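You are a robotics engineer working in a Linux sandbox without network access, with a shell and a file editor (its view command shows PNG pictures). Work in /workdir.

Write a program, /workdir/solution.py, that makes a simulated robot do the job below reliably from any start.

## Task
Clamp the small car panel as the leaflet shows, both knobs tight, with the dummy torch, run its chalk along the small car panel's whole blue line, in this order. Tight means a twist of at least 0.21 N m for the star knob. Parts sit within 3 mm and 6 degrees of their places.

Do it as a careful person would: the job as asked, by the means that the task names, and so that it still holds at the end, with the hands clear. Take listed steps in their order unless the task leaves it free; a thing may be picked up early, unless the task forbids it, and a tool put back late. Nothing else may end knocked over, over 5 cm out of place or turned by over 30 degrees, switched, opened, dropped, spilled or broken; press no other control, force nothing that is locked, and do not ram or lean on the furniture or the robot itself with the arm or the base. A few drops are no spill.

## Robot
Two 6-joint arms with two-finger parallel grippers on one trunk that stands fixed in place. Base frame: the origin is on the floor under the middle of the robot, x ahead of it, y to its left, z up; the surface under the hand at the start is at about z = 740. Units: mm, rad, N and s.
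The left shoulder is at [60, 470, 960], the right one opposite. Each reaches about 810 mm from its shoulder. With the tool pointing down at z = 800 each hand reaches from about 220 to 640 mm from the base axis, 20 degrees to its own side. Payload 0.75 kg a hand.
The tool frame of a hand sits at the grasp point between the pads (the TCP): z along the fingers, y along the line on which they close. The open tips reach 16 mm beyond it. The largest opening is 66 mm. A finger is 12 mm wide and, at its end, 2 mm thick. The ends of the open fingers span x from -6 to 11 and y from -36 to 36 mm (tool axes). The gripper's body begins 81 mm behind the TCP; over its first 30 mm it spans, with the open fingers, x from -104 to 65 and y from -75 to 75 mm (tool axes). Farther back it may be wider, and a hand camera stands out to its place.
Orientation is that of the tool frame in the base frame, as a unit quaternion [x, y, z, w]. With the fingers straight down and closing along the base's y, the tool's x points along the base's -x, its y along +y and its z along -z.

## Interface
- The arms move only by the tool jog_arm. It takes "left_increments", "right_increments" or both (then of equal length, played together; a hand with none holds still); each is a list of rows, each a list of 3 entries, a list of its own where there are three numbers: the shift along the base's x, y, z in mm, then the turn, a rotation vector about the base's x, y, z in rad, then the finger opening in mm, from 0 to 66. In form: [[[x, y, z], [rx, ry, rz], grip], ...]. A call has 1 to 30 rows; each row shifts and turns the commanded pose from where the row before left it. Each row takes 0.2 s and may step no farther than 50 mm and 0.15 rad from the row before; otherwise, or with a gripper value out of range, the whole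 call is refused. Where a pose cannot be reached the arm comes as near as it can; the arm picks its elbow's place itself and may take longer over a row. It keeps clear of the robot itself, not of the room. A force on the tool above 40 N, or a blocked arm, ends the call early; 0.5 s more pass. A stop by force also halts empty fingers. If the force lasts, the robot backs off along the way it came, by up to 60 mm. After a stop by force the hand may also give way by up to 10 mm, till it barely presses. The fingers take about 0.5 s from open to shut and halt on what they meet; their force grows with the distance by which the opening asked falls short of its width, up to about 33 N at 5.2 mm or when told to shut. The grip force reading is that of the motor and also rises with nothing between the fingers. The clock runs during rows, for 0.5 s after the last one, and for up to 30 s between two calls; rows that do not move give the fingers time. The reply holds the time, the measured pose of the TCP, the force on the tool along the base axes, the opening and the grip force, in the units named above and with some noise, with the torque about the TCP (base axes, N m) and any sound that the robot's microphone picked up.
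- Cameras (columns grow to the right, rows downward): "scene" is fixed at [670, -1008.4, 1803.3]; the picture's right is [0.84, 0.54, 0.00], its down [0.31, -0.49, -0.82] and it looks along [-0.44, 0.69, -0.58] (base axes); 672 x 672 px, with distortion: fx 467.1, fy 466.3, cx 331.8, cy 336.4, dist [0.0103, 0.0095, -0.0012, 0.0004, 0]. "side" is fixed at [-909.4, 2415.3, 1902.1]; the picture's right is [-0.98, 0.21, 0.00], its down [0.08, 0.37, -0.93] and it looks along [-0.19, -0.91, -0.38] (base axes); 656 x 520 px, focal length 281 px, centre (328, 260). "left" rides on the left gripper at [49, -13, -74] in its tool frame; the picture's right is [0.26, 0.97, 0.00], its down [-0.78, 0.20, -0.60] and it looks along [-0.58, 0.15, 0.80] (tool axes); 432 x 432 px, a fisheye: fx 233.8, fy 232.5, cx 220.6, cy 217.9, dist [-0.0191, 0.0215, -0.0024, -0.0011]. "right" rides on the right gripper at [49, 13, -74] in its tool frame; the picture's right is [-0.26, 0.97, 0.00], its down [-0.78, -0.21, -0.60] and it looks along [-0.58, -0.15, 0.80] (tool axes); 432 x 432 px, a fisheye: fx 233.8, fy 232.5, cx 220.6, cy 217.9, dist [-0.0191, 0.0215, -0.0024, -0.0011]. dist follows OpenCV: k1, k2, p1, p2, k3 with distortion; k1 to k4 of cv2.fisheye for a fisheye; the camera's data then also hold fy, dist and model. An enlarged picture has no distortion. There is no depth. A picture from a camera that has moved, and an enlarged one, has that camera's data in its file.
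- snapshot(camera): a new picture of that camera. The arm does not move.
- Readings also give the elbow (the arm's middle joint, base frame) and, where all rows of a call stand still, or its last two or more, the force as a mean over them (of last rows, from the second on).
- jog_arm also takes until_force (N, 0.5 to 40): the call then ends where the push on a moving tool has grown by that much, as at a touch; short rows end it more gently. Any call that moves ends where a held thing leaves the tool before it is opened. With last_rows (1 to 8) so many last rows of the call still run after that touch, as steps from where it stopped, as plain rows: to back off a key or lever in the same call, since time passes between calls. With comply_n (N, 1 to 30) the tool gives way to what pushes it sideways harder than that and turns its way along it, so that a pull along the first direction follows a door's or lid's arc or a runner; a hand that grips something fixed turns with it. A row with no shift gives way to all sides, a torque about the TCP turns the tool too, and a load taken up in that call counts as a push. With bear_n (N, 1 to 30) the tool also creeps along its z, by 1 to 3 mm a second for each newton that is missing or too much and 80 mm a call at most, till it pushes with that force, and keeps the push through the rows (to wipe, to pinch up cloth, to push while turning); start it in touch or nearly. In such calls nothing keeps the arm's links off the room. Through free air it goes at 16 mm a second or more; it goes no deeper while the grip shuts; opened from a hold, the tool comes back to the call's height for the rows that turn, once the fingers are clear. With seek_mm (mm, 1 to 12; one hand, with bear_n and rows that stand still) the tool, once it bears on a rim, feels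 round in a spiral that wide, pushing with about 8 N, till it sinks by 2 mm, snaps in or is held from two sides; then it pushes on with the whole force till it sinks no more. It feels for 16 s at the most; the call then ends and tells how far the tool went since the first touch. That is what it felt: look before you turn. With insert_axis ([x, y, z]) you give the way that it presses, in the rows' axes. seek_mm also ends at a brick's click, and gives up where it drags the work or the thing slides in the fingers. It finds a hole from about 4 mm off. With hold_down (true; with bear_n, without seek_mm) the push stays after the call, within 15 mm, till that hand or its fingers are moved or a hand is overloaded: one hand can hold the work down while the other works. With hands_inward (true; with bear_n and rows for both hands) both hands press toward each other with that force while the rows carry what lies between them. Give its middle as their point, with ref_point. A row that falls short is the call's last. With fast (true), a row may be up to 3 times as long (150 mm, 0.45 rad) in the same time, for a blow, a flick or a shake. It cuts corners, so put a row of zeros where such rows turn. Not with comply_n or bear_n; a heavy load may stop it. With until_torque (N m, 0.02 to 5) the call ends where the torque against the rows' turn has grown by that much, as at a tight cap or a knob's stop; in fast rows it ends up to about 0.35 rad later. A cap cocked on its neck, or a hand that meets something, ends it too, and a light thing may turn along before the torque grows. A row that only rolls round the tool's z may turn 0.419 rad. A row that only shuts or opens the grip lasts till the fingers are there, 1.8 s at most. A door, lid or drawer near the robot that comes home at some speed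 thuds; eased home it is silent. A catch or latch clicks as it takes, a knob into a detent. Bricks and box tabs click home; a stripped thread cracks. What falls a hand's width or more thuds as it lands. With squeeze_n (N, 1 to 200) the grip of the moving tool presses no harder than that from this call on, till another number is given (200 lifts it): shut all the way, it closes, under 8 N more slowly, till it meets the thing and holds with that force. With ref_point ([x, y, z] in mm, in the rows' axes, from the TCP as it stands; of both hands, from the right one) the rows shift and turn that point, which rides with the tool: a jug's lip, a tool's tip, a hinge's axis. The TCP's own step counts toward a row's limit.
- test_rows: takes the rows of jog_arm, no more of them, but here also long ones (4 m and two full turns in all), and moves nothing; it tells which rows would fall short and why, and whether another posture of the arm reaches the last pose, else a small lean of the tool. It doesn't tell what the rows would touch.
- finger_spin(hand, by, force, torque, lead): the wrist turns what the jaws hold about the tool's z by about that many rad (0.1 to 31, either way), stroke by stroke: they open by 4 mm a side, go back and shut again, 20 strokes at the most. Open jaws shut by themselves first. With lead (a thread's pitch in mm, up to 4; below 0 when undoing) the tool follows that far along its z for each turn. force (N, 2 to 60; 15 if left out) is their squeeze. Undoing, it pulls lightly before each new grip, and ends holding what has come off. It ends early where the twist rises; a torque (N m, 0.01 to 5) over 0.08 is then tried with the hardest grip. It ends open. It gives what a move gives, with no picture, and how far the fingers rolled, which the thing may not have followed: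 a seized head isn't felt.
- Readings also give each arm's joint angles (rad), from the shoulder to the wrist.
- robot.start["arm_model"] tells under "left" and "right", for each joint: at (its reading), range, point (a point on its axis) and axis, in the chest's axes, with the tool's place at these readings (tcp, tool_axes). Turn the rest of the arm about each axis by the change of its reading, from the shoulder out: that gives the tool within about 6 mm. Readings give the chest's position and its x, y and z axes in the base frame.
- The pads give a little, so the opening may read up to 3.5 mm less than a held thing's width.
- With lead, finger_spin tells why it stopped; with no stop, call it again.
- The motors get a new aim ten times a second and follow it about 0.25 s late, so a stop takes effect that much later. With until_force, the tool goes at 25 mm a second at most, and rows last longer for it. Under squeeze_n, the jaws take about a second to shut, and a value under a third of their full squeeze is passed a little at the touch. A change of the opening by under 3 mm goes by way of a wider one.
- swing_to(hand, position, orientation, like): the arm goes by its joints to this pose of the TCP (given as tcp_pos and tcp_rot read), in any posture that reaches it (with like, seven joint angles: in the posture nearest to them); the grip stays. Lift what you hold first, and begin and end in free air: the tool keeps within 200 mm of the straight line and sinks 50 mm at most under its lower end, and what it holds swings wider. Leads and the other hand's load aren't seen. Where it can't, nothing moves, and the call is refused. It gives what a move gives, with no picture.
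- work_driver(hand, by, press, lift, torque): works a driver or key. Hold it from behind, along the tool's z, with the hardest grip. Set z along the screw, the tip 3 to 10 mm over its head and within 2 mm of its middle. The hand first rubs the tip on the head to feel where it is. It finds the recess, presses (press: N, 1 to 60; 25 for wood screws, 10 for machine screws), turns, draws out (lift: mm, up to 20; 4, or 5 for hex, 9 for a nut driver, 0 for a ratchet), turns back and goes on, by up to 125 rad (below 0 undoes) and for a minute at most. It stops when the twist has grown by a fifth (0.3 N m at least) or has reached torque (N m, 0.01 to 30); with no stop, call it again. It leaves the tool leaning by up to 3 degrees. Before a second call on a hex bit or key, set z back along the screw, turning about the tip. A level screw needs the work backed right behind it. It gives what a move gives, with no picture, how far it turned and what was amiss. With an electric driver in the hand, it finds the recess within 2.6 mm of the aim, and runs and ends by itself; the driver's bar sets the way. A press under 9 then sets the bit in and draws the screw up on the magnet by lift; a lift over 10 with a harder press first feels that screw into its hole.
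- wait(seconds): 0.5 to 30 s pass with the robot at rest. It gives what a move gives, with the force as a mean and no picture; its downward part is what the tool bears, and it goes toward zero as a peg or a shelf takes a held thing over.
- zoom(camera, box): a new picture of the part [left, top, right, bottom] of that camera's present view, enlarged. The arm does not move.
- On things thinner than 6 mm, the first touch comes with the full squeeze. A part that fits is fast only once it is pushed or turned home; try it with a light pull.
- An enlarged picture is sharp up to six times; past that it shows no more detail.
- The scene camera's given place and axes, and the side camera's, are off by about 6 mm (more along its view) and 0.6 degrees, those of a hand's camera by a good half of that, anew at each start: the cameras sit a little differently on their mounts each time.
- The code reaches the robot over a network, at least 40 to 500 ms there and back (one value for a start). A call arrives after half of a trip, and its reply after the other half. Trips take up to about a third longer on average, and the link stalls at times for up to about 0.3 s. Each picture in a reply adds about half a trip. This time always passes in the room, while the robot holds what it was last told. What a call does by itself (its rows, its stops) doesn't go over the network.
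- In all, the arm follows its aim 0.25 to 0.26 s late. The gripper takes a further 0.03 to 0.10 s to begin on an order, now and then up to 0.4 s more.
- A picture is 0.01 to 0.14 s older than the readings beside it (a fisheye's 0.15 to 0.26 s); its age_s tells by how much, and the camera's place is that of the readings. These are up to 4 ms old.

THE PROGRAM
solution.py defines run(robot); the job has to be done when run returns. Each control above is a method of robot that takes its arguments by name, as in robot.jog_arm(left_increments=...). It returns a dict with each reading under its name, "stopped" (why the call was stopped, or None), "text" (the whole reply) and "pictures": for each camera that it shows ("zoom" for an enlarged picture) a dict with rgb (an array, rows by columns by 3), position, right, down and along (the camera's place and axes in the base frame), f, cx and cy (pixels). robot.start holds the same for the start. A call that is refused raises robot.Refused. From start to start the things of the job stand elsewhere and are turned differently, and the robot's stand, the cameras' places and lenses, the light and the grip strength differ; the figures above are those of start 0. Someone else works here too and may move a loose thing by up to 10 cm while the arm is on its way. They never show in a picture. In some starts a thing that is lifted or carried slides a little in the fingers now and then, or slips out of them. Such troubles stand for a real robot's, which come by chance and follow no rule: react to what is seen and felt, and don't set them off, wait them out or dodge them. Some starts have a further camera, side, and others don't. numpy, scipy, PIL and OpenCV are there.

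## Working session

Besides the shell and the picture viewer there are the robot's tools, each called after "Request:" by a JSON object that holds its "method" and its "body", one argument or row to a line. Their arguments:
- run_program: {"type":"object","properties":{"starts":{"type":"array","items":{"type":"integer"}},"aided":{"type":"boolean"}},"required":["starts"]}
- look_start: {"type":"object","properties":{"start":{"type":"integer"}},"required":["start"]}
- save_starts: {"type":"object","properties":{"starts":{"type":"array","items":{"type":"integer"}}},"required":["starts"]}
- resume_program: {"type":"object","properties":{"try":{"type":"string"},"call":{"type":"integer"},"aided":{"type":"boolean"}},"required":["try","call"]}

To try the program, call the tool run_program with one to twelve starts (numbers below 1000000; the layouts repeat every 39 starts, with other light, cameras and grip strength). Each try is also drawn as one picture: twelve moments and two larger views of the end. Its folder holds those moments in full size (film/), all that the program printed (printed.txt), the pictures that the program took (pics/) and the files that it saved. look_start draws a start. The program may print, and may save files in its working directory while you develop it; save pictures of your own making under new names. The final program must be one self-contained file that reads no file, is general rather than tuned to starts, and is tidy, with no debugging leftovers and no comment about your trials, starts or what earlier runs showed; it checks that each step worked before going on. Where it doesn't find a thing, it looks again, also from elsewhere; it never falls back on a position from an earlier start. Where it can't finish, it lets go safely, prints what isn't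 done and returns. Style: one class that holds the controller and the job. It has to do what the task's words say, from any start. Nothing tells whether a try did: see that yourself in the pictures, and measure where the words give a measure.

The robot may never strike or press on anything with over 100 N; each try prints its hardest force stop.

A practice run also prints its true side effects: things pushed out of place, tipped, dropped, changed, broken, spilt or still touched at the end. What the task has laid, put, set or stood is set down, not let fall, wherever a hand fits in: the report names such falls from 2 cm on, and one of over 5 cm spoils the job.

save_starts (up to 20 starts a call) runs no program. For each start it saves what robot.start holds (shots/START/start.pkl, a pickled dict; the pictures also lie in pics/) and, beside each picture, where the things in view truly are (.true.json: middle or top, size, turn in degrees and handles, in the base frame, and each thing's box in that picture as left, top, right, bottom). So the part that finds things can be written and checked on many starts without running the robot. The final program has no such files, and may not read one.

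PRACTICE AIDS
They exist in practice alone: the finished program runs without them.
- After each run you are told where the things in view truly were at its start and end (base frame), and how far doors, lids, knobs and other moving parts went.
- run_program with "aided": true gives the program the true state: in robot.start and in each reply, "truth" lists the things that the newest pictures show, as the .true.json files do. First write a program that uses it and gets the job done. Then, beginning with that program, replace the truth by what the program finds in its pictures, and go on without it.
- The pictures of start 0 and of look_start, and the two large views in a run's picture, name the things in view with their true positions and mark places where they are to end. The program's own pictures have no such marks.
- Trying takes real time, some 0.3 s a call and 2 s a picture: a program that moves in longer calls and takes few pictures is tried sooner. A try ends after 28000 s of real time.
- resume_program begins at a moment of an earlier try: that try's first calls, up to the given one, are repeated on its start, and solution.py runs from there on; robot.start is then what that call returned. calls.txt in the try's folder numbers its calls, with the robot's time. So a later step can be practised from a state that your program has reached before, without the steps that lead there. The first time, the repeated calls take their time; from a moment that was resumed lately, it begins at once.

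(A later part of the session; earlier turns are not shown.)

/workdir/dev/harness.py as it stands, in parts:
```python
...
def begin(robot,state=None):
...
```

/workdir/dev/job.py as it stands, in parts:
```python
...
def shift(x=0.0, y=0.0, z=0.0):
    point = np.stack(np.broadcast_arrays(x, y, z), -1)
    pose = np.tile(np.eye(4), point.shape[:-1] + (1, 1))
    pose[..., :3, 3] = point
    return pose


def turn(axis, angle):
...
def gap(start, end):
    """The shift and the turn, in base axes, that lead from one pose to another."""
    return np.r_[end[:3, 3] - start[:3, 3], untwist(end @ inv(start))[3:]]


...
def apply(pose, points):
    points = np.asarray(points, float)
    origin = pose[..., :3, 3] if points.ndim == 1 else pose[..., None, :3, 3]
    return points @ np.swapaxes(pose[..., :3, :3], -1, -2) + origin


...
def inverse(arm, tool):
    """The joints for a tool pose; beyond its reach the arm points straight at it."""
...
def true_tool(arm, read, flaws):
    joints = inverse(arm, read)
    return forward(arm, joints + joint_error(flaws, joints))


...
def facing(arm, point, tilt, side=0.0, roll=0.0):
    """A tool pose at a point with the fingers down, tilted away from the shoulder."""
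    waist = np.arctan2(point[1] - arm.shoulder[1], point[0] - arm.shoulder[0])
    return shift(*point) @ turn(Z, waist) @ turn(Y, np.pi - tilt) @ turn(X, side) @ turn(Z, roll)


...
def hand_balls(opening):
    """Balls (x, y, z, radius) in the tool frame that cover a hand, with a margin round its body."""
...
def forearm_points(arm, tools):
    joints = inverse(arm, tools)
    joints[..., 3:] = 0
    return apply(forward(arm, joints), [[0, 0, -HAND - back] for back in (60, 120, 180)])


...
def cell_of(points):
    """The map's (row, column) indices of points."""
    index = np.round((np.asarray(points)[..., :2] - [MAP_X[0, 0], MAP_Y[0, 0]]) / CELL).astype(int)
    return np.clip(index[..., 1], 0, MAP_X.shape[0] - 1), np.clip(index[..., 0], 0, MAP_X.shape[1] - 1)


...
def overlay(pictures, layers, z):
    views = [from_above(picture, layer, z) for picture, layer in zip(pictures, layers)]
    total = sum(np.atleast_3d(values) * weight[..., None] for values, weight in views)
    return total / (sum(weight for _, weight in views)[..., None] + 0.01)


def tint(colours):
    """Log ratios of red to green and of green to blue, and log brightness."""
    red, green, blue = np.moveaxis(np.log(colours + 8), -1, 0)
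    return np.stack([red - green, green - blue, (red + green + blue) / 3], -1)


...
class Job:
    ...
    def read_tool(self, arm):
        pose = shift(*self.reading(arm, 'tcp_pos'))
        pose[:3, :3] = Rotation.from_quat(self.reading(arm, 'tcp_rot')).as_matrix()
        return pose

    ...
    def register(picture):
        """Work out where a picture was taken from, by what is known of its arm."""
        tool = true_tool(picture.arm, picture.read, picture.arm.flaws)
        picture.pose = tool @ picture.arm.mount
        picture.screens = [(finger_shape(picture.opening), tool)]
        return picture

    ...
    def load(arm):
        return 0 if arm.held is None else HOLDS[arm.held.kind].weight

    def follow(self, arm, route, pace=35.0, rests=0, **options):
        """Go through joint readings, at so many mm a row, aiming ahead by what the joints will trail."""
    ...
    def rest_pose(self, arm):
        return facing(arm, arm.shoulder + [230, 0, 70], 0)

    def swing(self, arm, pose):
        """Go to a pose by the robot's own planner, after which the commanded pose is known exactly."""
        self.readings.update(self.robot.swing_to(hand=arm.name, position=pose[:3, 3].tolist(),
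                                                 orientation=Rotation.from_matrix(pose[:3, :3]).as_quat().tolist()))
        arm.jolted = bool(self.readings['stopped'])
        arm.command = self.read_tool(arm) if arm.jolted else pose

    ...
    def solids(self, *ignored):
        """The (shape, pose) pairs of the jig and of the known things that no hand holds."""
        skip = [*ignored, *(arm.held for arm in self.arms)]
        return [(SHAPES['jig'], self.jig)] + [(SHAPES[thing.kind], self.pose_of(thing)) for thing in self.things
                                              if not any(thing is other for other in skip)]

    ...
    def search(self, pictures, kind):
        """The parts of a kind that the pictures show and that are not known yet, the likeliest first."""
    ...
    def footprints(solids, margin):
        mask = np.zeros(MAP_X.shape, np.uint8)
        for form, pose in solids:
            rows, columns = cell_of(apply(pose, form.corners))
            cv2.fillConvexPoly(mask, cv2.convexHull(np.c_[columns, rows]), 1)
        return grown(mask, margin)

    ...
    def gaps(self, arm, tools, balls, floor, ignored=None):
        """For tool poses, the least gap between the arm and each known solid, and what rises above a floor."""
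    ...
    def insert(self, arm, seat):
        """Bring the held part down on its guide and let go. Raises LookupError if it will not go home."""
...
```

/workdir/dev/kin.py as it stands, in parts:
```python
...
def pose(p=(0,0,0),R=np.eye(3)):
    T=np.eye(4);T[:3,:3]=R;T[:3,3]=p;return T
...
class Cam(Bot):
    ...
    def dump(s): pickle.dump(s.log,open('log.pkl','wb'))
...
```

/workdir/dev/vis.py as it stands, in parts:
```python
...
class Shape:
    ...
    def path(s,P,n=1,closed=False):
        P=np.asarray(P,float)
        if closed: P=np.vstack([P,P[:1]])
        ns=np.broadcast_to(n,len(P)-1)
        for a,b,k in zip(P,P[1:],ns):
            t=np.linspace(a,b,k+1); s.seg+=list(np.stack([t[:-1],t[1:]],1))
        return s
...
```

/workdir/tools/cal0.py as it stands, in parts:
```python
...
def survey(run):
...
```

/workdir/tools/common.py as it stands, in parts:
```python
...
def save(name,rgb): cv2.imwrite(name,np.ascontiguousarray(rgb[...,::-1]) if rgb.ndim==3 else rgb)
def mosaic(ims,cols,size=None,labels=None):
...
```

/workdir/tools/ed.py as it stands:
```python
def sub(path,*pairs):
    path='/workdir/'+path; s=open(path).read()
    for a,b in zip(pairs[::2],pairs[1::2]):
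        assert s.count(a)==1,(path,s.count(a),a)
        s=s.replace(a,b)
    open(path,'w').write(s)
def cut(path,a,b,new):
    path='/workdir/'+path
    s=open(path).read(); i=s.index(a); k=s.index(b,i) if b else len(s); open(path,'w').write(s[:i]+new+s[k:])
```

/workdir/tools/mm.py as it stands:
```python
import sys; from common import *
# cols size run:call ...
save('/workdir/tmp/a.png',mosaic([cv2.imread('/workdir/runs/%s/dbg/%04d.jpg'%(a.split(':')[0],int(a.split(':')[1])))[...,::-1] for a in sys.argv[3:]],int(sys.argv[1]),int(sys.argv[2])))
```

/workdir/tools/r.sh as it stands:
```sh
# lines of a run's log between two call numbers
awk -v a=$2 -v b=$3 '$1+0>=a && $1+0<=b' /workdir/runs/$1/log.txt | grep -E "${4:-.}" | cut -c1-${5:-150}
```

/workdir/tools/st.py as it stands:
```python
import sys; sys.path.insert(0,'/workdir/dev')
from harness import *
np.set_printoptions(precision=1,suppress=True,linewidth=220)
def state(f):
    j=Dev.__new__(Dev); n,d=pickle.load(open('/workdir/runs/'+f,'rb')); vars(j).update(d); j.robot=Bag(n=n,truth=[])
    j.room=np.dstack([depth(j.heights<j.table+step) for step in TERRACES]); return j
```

View /workdir/tmp/a.png

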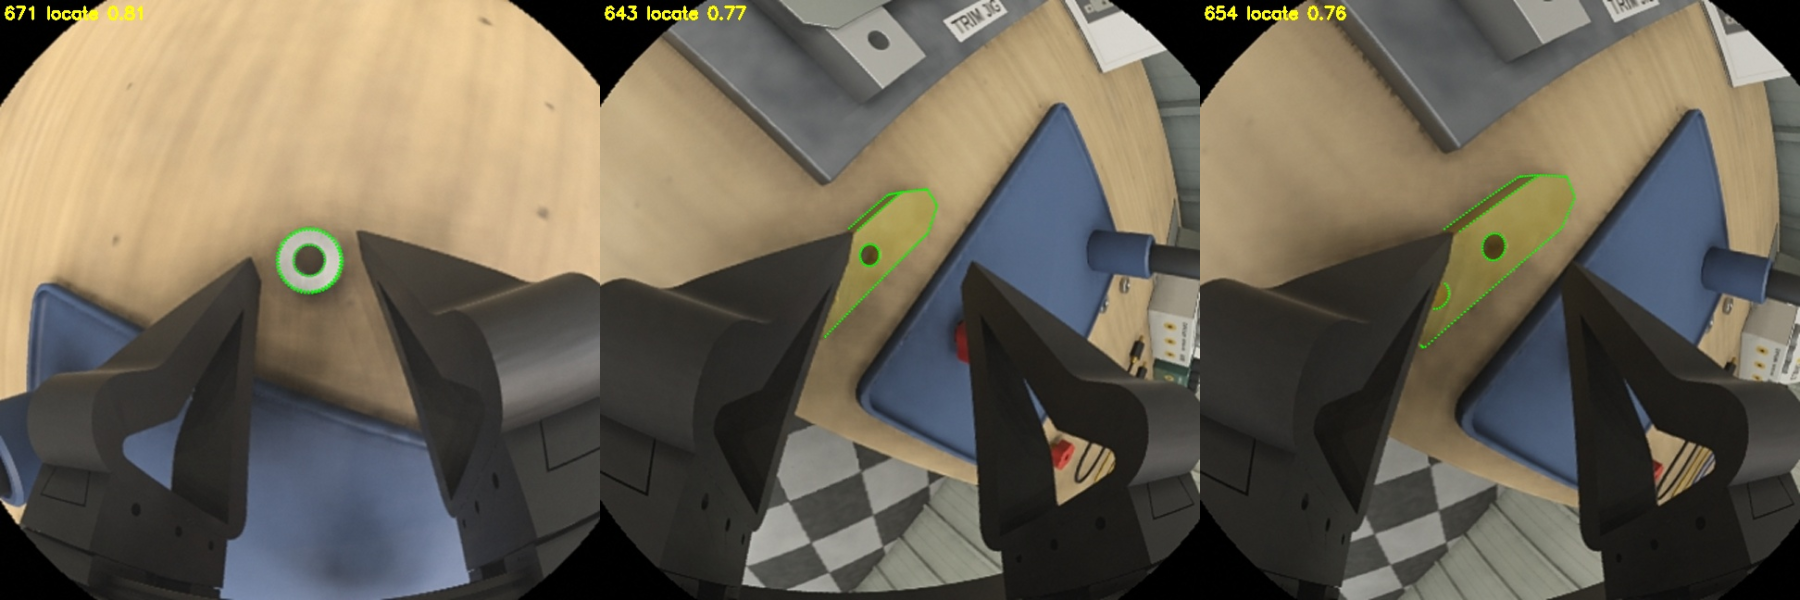

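```bash
cd /workdir/tools; python3 - <<'E'
from st import *
j=state('031_start13/mark_collar1.pkl'); a=j.arms[1]
for n,dz in((672,-7),(685,-7.4),(700,-8),(714,-9)):
    d=pickle.load(open(f'/workdir/runs/031_start13/dbg/{n:04d}_locate.pkl','rb')); p=d['pictures'][0]; T=shift(z=dz)@true_tool(a,p.read,a.flaws)
    b=hand_balls(34); P=np.vstack([apply(T,b[:,:3]),forearm_points(a,T)]); r=np.r_[b[:,3],45,45,45]
    low=P[:,2]-r-j.heights[cell_of(P)]; o=np.argsort(low)[:7]
    print(n,inverse(a,T).round(2).tolist(),'zY %.2f'%T[2,1],'pinch',apply(T,PINCH[:3,3]),'collar',d['sight'].pose[:3,3],[(np.vstack([b,np.zeros((3,4))])[i,:3].tolist(),round(float(low[i]),1)) for i in o],'body',low[:13].min().round(),'gaps',j.gaps(a,T[None],b,740).ravel().round())
print([t.kind for t in j.things])
E
ls ../runs/031_start13/film
```

```text
672 [0.53, 0.85, 1.66, -0.89, 0.85, -0.88] zY -0.01 pinch [ 475.6 -374.8  747.9] collar [ 477.  -375.4  739.8] [([-1.0, 18.0, 15.0], 3.6), ([-1.0, -18.0, 15.0], 3.9), ([3.4, 18.0, 15.0], 6.2), ([3.4, -18.0, 15.0], 6.5), ([-3.0, 20.0, 7.0], 7.1), ([-3.0, -20.0, 7.0], 7.4), ([8.0, 18.0, 15.0], 8.8)] body 24.0 gaps [117. 165.  19.  18. 307. 371. 182.  14.  58. 374. 188. 403.   5. 124.  11.]
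685 [0.13, 1.2, 0.89, 0.17, 1.65, 0.39] zY -0.07 pinch [ 475.9 -376.1  749.7] collar [ 474.6 -376.6  740.3] [([-1.0, 18.0, 15.0], 4.3), ([3.4, 18.0, 15.0], 6.8), ([-1.0, -18.0, 15.0], 6.9), ([-3.0, 20.0, 7.0], 7.7), ([3.4, -18.0, 15.0], 9.4), ([8.0, 18.0, 15.0], 9.5), ([-3.0, -20.0, 7.0], 10.6)] body 32.0 gaps [172. 224.  15.  13. 369. 415. 215.  71. 211. 441. 241. 446.   6. 170.  23.]
700 [-0.05, 0.74, 2.01, 1.75, 0.56, 0.71] zY -0.07 pinch [ 476.5 -375.6  750.1] collar [ 476.3 -373.6  739. ] [([-1.0, 18.0, 15.0], 4.3), ([-1.0, -18.0, 15.0], 7.0), ([-3.0, 20.0, 7.0], 7.0), ([3.4, 18.0, 15.0], 7.2), ([3.4, -18.0, 15.0], 9.9), ([-3.0, -20.0, 7.0], 10.0), ([8.0, 18.0, 15.0], 10.2)] body 16.0 gaps [232. 286.  68.  89. 427. 484. 289.  19. 199. 498. 296. 517.   5. 227.  29.]
714 [0.45, 0.91, 1.44, -0.54, 1.05, -0.74] zY -0.06 pinch [ 475.9 -375.1  748.4] collar [ 477.  -375.   740.1] [([-1.0, 18.0, 15.0], 3.6), ([3.4, 18.0, 15.0], 5.7), ([-1.0, -18.0, 15.0], 5.7), ([-3.0, 20.0, 7.0], 7.8), ([3.4, -18.0, 15.0], 7.8), ([8.0, 18.0, 15.0], 7.8), ([8.0, -18.0, 15.0], 9.9)] body 43.0 gaps [ 82. 130.   0.  17. 277. 333. 146.  26. 107. 346. 149. 364.   5.  82.  20.]
['panel', 'torch', 'holder', 'rail', 'strap', 'strap', 'knob', 'knob', 'pin', 'pin', 'collar', 'collar', 'rail']
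00_0s.png
01_50s.png
02_116s.png
03_200s.png
04_312s.png
05_480s.png
06_698s.png
07_864s.png
08_1063s.png
09_1384s.png
10_1708s.png
11_2029s.png
```

```bash
cd /workdir; cat > solution.py <<'E'
import sys; sys.path.insert(0,'/workdir/dev')
from harness import *
def run(robot):
    j=begin(robot); a=j.arms[0]
    for b in j.arms: j.swing(b,j.rest_pose(b))
    for q in ([-1.26,.7,1.09,.61,.85,-1.48],[-1.26,1.,1.09,.61,.85,-1.48],[-1.29,1.01,1.12,.91,.87,1.55],[-1.29,1.01,1.12,.91,.87,1.55],[-1.29,1.01,1.12,.91,.87,2.5],[-1.29,1.01,1.12,.91,.87,-1]):
        j.follow(a,[np.array(q)],rests=2); print(j.readings['time'],inverse(a,j.read_tool(a)).round(2).tolist(),j.readings['text'][:330])
E
```

```text
(no output)
```

Request:
{"method": "run_program", "body": {
  "starts": [17],
  "aided": true
}}

```text
start 17: the program ran to its end; ended at 30 s after 8 calls; force stops 0; side effects: none; picture: runs/032_start17/film.png
truly, at the start (base frame, mm): trim jig middle [511.0, 89.0, 777.0], turned -1.0 degrees; jig rail middle [429.0, 507.0, 756.0], turned -96.0 degrees; locating pin middle [373.0, 563.0, 763.0], turned -103.0 degrees; jig rail middle [383.0, 235.0, 751.0], turned 87.0 degrees; locating pin middle [761.0, 350.0, 758.0], turned -131.0 degrees; small car panel middle [569.0, 422.0, 771.0], turned -96.0 degrees; jig strap middle [315.0, 0.0, 746.0], turned -174.0 degrees; jig strap middle [469.0, -161.0, 751.0], turned 73.0 degrees; thrust collar middle [492.0, -291.0, 744.0], turned -116.0 degrees; thrust collar middle [553.0, -338.0, 744.0], turned -154.0 degrees; star knob middle [334.0, -355.0, 751.0], turned -93.0 degrees; star knob middle [357.0, -127.0, 756.0], turned 111.0 degrees; dummy torch middle [508.0, -224.0, 810.0], turned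 -91.0 degrees; blue clamp tray middle [424.0, -183.0, 772.0], turned -91.0 degrees; blue panel tray middle [470.0, 432.0, 749.0], turned -96.0 degrees
truly, at the end (base frame, mm): trim jig middle [511.0, 89.0, 777.0], turned -1.0 degrees; jig rail middle [429.0, 507.0, 756.0], turned -96.0 degrees; locating pin middle [373.0, 563.0, 763.0], turned -103.0 degrees; jig rail middle [383.0, 235.0, 751.0], turned 87.0 degrees; locating pin middle [761.0, 350.0, 758.0], turned -131.0 degrees; small car panel middle [569.0, 422.0, 771.0], turned -96.0 degrees; jig strap middle [315.0, 0.0, 746.0], turned -174.0 degrees; jig strap middle [469.0, -161.0, 751.0], turned 73.0 degrees; thrust collar middle [492.0, -291.0, 744.0], turned -116.0 degrees; thrust collar middle [553.0, -338.0, 744.0], turned -154.0 degrees; star knob middle [334.0, -355.0, 751.0], turned -93.0 degrees; star knob middle [357.0, -127.0, 756.0], turned 111.0 degrees; dummy torch middle [508.0, -224.0, 810.0], turned -91.0 degrees; blue clamp tray middle [424.0, -183.0, 772.0], turned -91.0 degrees; black hose middle [408.0, -545.0, 744.0]; black plug middle [543.0, -495.0, 749.0], turned -90.0 degrees
```

```bash
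cd /workdir; cut -c1-420 runs/032_start17/log.txt | grep -vE "^(left|right)_" | head -30
```

```text
8.3 [-1.26, 0.69, 1.1, 0.61, 0.85, -1.48] time: 8.3
10.6 [-1.26, 1.0, 1.08, 0.61, 0.85, -1.48] time: 10.6
15.9 [-1.28, 1.01, 1.12, 0.85, 0.86, 0.94] time: 15.9
left hand out of reach, appro
18.9 [-1.28, 1.01, 1.13, 0.85, 0.86, 0.93] time: 18.9
23.2 [-1.29, 1.02, 1.08, 0.85, 0.91, 1.89] time: 23.2
29.9 [-1.3, 0.99, 1.17, 0.98, 0.84, -1.73] time: 29.9
```

```bash
cd /workdir; sed -n 15,50p runs/032_start17/log.txt | cut -c1-260 | grep -vE "ft_|width|grasp"; python3 - <<'E'
import sys; sys.path.insert(0,'tools')
from ed import *
sub('solution.py',"j.readings['text'][:330]","[l for l in j.readings['text'].split(chr(10)) if not l.startswith(('left_','right_','chest','time'))],[k for k in j.readings if not k.startswith('right')]")
E
```

```text
15.9 [-1.28, 1.01, 1.12, 0.85, 0.86, 0.94] time: 15.9
left hand out of reach, appro
18.9 [-1.28, 1.01, 1.13, 0.85, 0.86, 0.93] time: 18.9
23.2 [-1.29, 1.02, 1.08, 0.85, 0.91, 1.89] time: 23.2
```

Request:
{"method": "run_program", "body": {
  "starts": [17],
  "aided": true
}}

```text
start 17: the program ran to its end; ended at 28 s after 8 calls; force stops 0; side effects: none; picture: runs/033_start17/film.png
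truly, at the start (base frame, mm): trim jig middle [511.0, 89.0, 777.0], turned -1.0 degrees; jig rail middle [429.0, 507.0, 756.0], turned -96.0 degrees; locating pin middle [373.0, 563.0, 763.0], turned -103.0 degrees; jig rail middle [383.0, 235.0, 751.0], turned 87.0 degrees; locating pin middle [761.0, 350.0, 758.0], turned -131.0 degrees; small car panel middle [569.0, 422.0, 771.0], turned -96.0 degrees; jig strap middle [315.0, 0.0, 746.0], turned -174.0 degrees; jig strap middle [469.0, -161.0, 751.0], turned 73.0 degrees; thrust collar middle [492.0, -291.0, 744.0], turned -116.0 degrees; thrust collar middle [553.0, -338.0, 744.0], turned -154.0 degrees; star knob middle [334.0, -355.0, 751.0], turned -93.0 degrees; star knob middle [357.0, -127.0, 756.0], turned 111.0 degrees; dummy torch middle [508.0, -224.0, 810.0], turned -91.0 degrees; blue clamp tray middle [424.0, -183.0, 772.0], turned -91.0 degrees; blue panel tray middle [470.0, 432.0, 749.0], turned -96.0 degrees
truly, at the end (base frame, mm): trim jig middle [511.0, 89.0, 777.0], turned -1.0 degrees; jig rail middle [429.0, 507.0, 756.0], turned -96.0 degrees; locating pin middle [373.0, 563.0, 763.0], turned -103.0 degrees; jig rail middle [383.0, 235.0, 751.0], turned 87.0 degrees; locating pin middle [761.0, 350.0, 758.0], turned -131.0 degrees; small car panel middle [569.0, 422.0, 771.0], turned -96.0 degrees; jig strap middle [315.0, 0.0, 746.0], turned -174.0 degrees; jig strap middle [469.0, -161.0, 751.0], turned 73.0 degrees; thrust collar middle [492.0, -291.0, 744.0], turned -116.0 degrees; thrust collar middle [553.0, -338.0, 744.0], turned -154.0 degrees; star knob middle [334.0, -355.0, 751.0], turned -93.0 degrees; star knob middle [357.0, -127.0, 756.0], turned 111.0 degrees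; dummy torch middle [508.0, -224.0, 810.0], turned -91.0 degrees; blue clamp tray middle [424.0, -183.0, 772.0], turned -91.0 degrees; black hose middle [408.0, -545.0, 744.0]; black plug middle [543.0, -495.0, 749.0], turned -90.0 degrees
```

```bash
cd /workdir; cut -c1-900 runs/033_start17/log.txt | sed -n 3,4p
```

```text
15.9 [-1.28, 1.01, 1.12, 0.85, 0.86, 0.94] ["left hand out of reach, approached as far as the arm can: row 23 (row 23: the arm would meet the robot's body; short by 1.0 mm and 0.122 rad)", "left joints allow a turn about the tool's z of: [0.0, -4.014]"] ['stopped', 'text', 'time', 'left_tcp_pos', 'left_tcp_rot', 'left_ft_force', 'left_ft_torque', 'left_width', 'left_grasp_force', 'left_joint angles', 'left_elbow', 'chest position', 'chest axes', 'truth', 'pictures', 'arm_model', 'left_mean force', "left joints allow a turn about the tool's z of", 'left hand out of reach, approached as far as the arm can']
18.8 [-1.28, 1.01, 1.13, 0.85, 0.85, 0.92] ["left joints allow a turn about the tool's z of: [0.0, -4.014]"] ['stopped', 'text', 'time', 'left_tcp_pos', 'left_tcp_rot', 'left_ft_force', 'left_ft_torque', 'left_width', 'left_grasp_force', 'left_joint angles', 'left_elbow', 'chest position', 'chest axes', 'truth', 'pictures', 'arm_model', 'left_mean force', "left joints allow a turn about the tool's z of", 'left hand out of reach, approached as far as the arm can']
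```

```bash
cd /workdir; cat > solution.py <<'E'
import sys,re; sys.path.insert(0,'/workdir/dev')
from harness import *
def run(robot):
    j=begin(robot); a=j.arms[0]; out=[]
    for b in j.arms: j.swing(b,j.rest_pose(b))
    j.swing(a,facing(a,[400,150,950],0.2))
    for y in (-80,0,100,200,300,470):
      for z in (770,860,1000):
        for tilt,yaw,roll in ((0,0,0),(0,0,2.8),(.7,0,0),(.7,0,2.8)):
            if y>400 and tilt: continue
            P=[shift(x,y,z)@turn(Z,yaw)@turn(Y,np.pi-tilt)@turn(Z,roll) for x in np.arange(440,120,-15)]
            rows=[gap(p,q) for p,q in zip([a.command]+P,P)]
            t=j.robot.test_rows(left_increments=[[r[:3].tolist(),r[3:].tolist(),66.] for r in rows])['text']
            out.append((y,z,tilt,roll,P,t))
    pickle.dump((out,a),open('t.pkl','wb'))
E
```

```text
(no output)
```

Request:
{"method": "run_program", "body": {
  "starts": [17],
  "aided": true
}}

```text
start 17: the program ran to its end; ended at 19 s after 69 calls; force stops 0; side effects: none; picture: runs/034_start17/film.png
truly, at the start (base frame, mm): trim jig middle [511.0, 89.0, 777.0], turned -1.0 degrees; jig rail middle [429.0, 507.0, 756.0], turned -96.0 degrees; locating pin middle [373.0, 563.0, 763.0], turned -103.0 degrees; jig rail middle [383.0, 235.0, 751.0], turned 87.0 degrees; locating pin middle [761.0, 350.0, 758.0], turned -131.0 degrees; small car panel middle [569.0, 422.0, 771.0], turned -96.0 degrees; jig strap middle [315.0, 0.0, 746.0], turned -174.0 degrees; jig strap middle [469.0, -161.0, 751.0], turned 73.0 degrees; thrust collar middle [492.0, -291.0, 744.0], turned -116.0 degrees; thrust collar middle [553.0, -338.0, 744.0], turned -154.0 degrees; star knob middle [334.0, -355.0, 751.0], turned -93.0 degrees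; star knob middle [357.0, -127.0, 756.0], turned 111.0 degrees; dummy torch middle [508.0, -224.0, 810.0], turned -91.0 degrees; blue clamp tray middle [424.0, -183.0, 772.0], turned -91.0 degrees; blue panel tray middle [470.0, 432.0, 749.0], turned -96.0 degrees
truly, at the end (base frame, mm): trim jig middle [511.0, 89.0, 777.0], turned -1.0 degrees; jig rail middle [429.0, 507.0, 756.0], turned -96.0 degrees; locating pin middle [373.0, 563.0, 763.0], turned -103.0 degrees; jig rail middle [383.0, 235.0, 751.0], turned 87.0 degrees; locating pin middle [761.0, 350.0, 758.0], turned -131.0 degrees; small car panel middle [569.0, 422.0, 771.0], turned -96.0 degrees; jig strap middle [315.0, 0.0, 746.0], turned -174.0 degrees; jig strap middle [469.0, -161.0, 751.0], turned 73.0 degrees; thrust collar middle [492.0, -291.0, 744.0], turned -116.0 degrees; thrust collar middle [553.0, -338.0, 744.0], turned -154.0 degrees; star knob middle [334.0, -355.0, 751.0], turned -93.0 degrees; star knob middle [357.0, -127.0, 756.0], turned 111.0 degrees; dummy torch middle [508.0, -224.0, 810.0], turned -91.0 degrees; black hose middle [408.0, -545.0, 744.0]; blue panel tray middle [470.0, 432.0, 749.0], turned -96.0 degrees; black plug middle [543.0, -495.0, 749.0], turned -90.0 degrees
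```

```bash
cd /workdir/tools; python3 - <<'E'
from st import *
import re
out,a=pickle.load(open('/workdir/runs/034_start17/t.pkl','rb')); print(out[3][-1][:500]); print(out[12][-1][:500])
for y,z,tilt,roll,P,t in out:
    m=re.search(r"row (\d+): the arm would meet ([a-z' ]+)",t)
    if m:
        T=P[int(m[1])-1]; b=hand_balls(66); Q=apply(T,b[:,:3]); i=(Q[:,0]-b[:,3]).argmin(); print(y,z,tilt,roll,'x',T[0,3],m[2],'ball',Q[i],b[i,3],'wrist',apply(T,[0,0,-HAND]).round())
E
```

```text
left hand would fall short: row 1, 2, 8, 9, 10, 11, 12, 13, 14, 15, 16, 17, 18, 19, 20, 21, 22 (row 1: joint 2 at its end (1 is at the shoulder); short by 21.0 mm and 0.14 rad; no clear posture reaches the last pose from here)
left hand would fall short: row 1, 17, 18, 19, 20, 21, 22 (row 1: joint 2 at its end (1 is at the shoulder); short by 7.0 mm and 0.017 rad; no clear posture reaches the last pose from here)
0 770 0.7 0 x 275.0 the robot's body ball [146.2   0.  923. ] 55.0 wrist [146.   0. 923.]
0 770 0.7 2.8 x 335.0 the robot's body ball [206.2   0.  923. ] 55.0 wrist [206.   0. 923.]
100 770 0 0 x 200.0 the robot's body ball [150. 100. 862.] 30.0 wrist [200. 100. 970.]
100 770 0 2.8 x 215.0 the robot's body ball [134.   71.2 884. ] 31.0 wrist [215. 100. 970.]
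100 770 0.7 0 x 275.0 the robot's body ball [146.2 100.  923. ] 55.0 wrist [146. 100. 923.]
100 770 0.7 2.8 x 335.0 the robot's body ball [206.2 100.  923. ] 55.0 wrist [206. 100. 923.]
200 770 0 0 x 200.0 the robot's body ball [150. 200. 862.] 30.0 wrist [200. 200. 970.]
200 770 0 2.8 x 215.0 the robot's body ball [134.  171.2 884. ] 31.0 wrist [215. 200. 970.]
200 770 0.7 0 x 275.0 the robot's body ball [146.2 200.  923. ] 55.0 wrist [146. 200. 923.]
200 770 0.7 2.8 x 335.0 the robot's body ball [206.2 200.  923. ] 55.0 wrist [206. 200. 923.]
300 770 0 0 x 200.0 the robot's body ball [150. 300. 862.] 30.0 wrist [200. 300. 970.]
300 770 0 2.8 x 215.0 the robot's body ball [134.  271.2 884. ] 31.0 wrist [215. 300. 970.]
300 770 0.7 0 x 275.0 the robot's body ball [146.2 300.  923. ] 55.0 wrist [146. 300. 923.]
300 770 0.7 2.8 x 335.0 the robot's body ball [206.2 300.  923. ] 55.0 wrist [206. 300. 923.]
470 770 0 0 x 215.0 the robot's body ball [165. 470. 862.] 30.0 wrist [215. 470. 970.]
470 770 0 2.8 x 260.0 the robot's body ball [179.  441.2 884. ] 31.0 wrist [260. 470. 970.]
470 860 0 0 x 170.0 the robot's body ball [120. 470. 952.] 30.0 wrist [ 170.  470. 1060.]
470 860 0 2.8 x 185.0 the robot's body ball [104.  441.2 974. ] 31.0 wrist [ 185.  470. 1060.]
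```

```bash
cd /workdir/tools; cat > ring.py <<'E'
from cal0 import *
ims=[]
for run in ['031_start18','031_start8','031_start4','031_start15']:
    j,j0,P=survey(run); P=[p for p in P if not p.zoom]
    for p in P: p.arm=j.arms[p.arm.name=='right']; Job.register(p)
    def shade(p):
        l=tint(p.image)[...,2]; return np.minimum(cv2.morphologyEx(l,cv2.MORPH_BLACKHAT,np.ones((15,15))),.3)
    rgb=overlay(P,[p.image for p in P],745); s=overlay(P,[shade(p) for p in P],745)[...,0]
    b=np.dstack([s*900]*3); b[...,0]+=120*((s>.1)&j.trays); b[...,2]+=80*j.footprints(j.solids(),4)
    ims+=[np.clip(x,0,255).astype(np.uint8).transpose(1,0,2)[20:300] for x in(rgb,b)]
save('/workdir/tmp/a.png',mosaic(ims,2))
E
python3 ring.py
```

```text
(no output)
```

View /workdir/tmp/a.png

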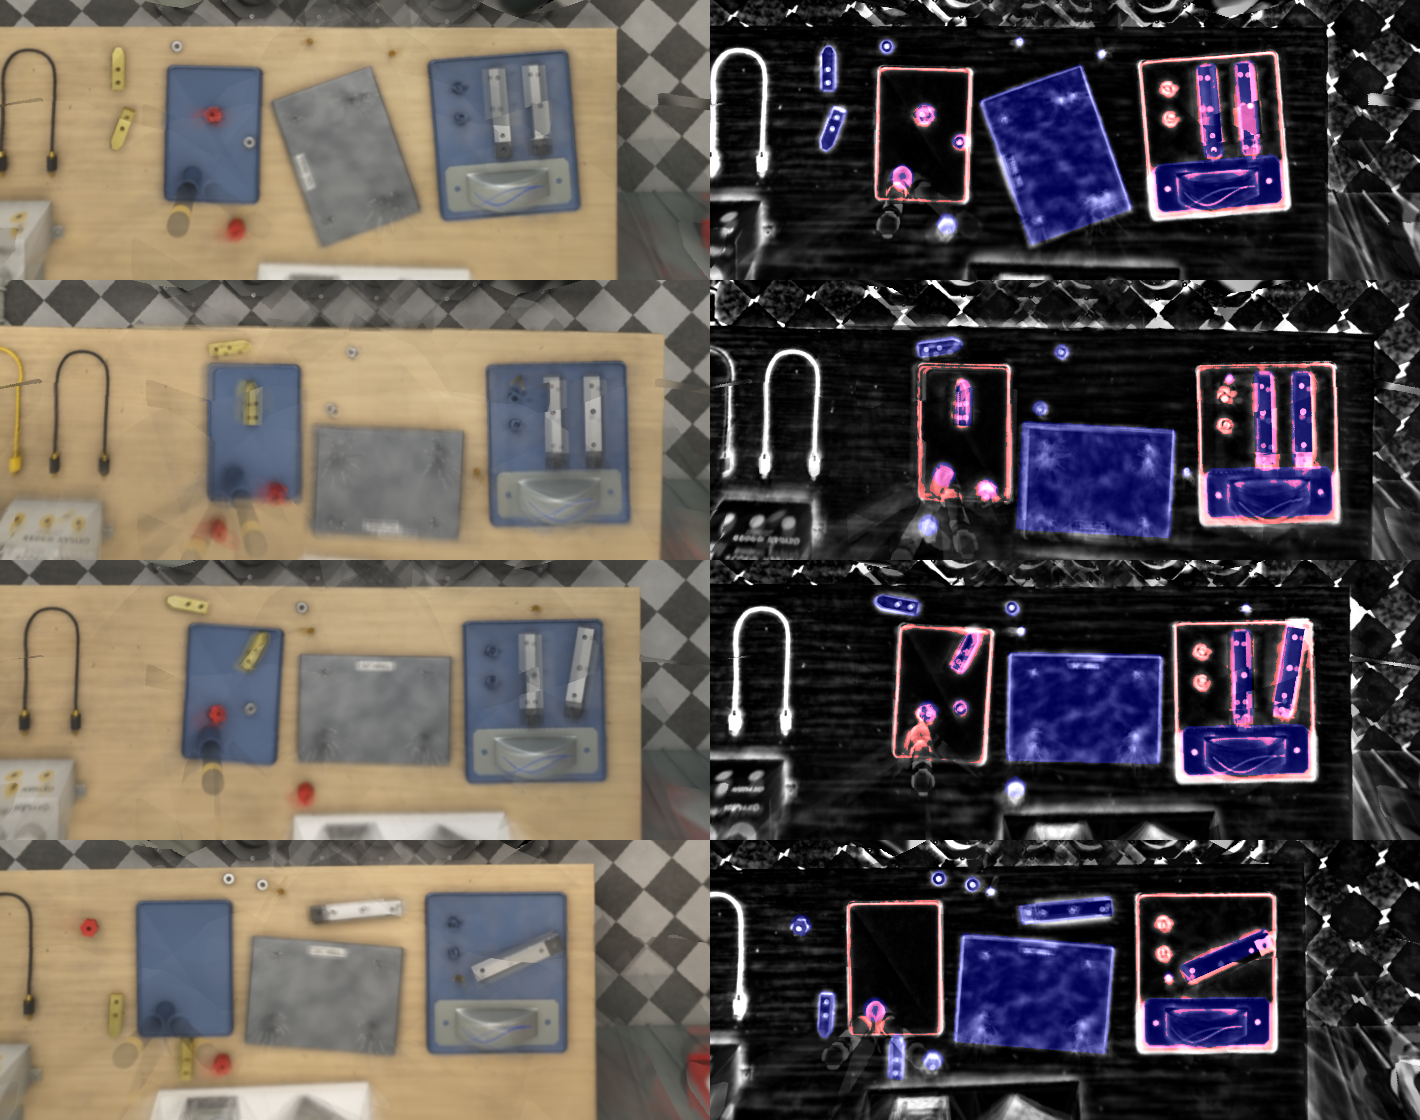

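```bash
cd /workdir/tools; python3 - <<'E'
from st import *
f=sorted(glob.glob('/workdir/runs/031_start4/dbg/*.pkl'))[-1]; print(f,[t for t in pickle.load(open(f,'rb'))['truth'] if 'knob' in t['name']])
E
sh r.sh 031_start1 1116 1135 "locate|held" 100; python3 mm.py 4 450 031_start1:1120 031_start1:1124 031_start4:$(ls ../runs/031_start4/dbg/*.jpg | tail -1 | sed 's/.*\/0*//;s/.jpg//') 2>&1 | tail -1; ls ../runs/031_start1/dbg/11*.jpg | head -8; cat ed.py
```

```text
/workdir/runs/031_start4/dbg/0729_locate.pkl [{'name': 'star knob', 'centre': [557.0, -51.0, 816.0], 'size': [33.0, 33.0, 23.0], 'yaw': -136.0, 'tilt': 0, 'foot_top_z': [804.0, 827.0]}, {'name': 'star knob', 'centre': [304.0, -33.0, 754.0], 'size': [33.0, 33.0, 23.0], 'yaw': 12.0, 'tilt': 50, 'foot_top_z': [729.0, 779.0]}]
1119 1500 locate torch 0.72 [-2.8 -0.3  1.6 -0.1  1.2 -0. ]
1124 1504 locate torch 0.72 [ 1.7  0.1  0.3 -0.2 -0.9  0. ]
1134 1515 held torch 0.73 [-0.8 -0.1  0.4 -0.  -1.3  0. ] w 24.0 1
TypeError: 'NoneType' object is not subscriptable
../runs/031_start1/dbg/1119.jpg
../runs/031_start1/dbg/1124.jpg
../runs/031_start1/dbg/1134.jpg
../runs/031_start1/dbg/1136.jpg
../runs/031_start1/dbg/1137.jpg
../runs/031_start1/dbg/1141.jpg
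../runs/031_start1/dbg/1143.jpg
../runs/031_start1/dbg/1145.jpg
def sub(path,*pairs):
    path='/workdir/'+path; s=open(path).read()
    for a,b in zip(pairs[::2],pairs[1::2]):
        assert s.count(a)==1,(path,s.count(a),a)
        s=s.replace(a,b)
    open(path,'w').write(s)
def cut(path,a,b,new):
    path='/workdir/'+path
    s=open(path).read(); i=s.index(a); k=s.index(b,i) if b else len(s); open(path,'w').write(s[:i]+new+s[k:])
```

```bash
cd /workdir/tools; python3 mm.py 2 500 031_start1:1119 031_start1:1134
```

```text
(no output)
```

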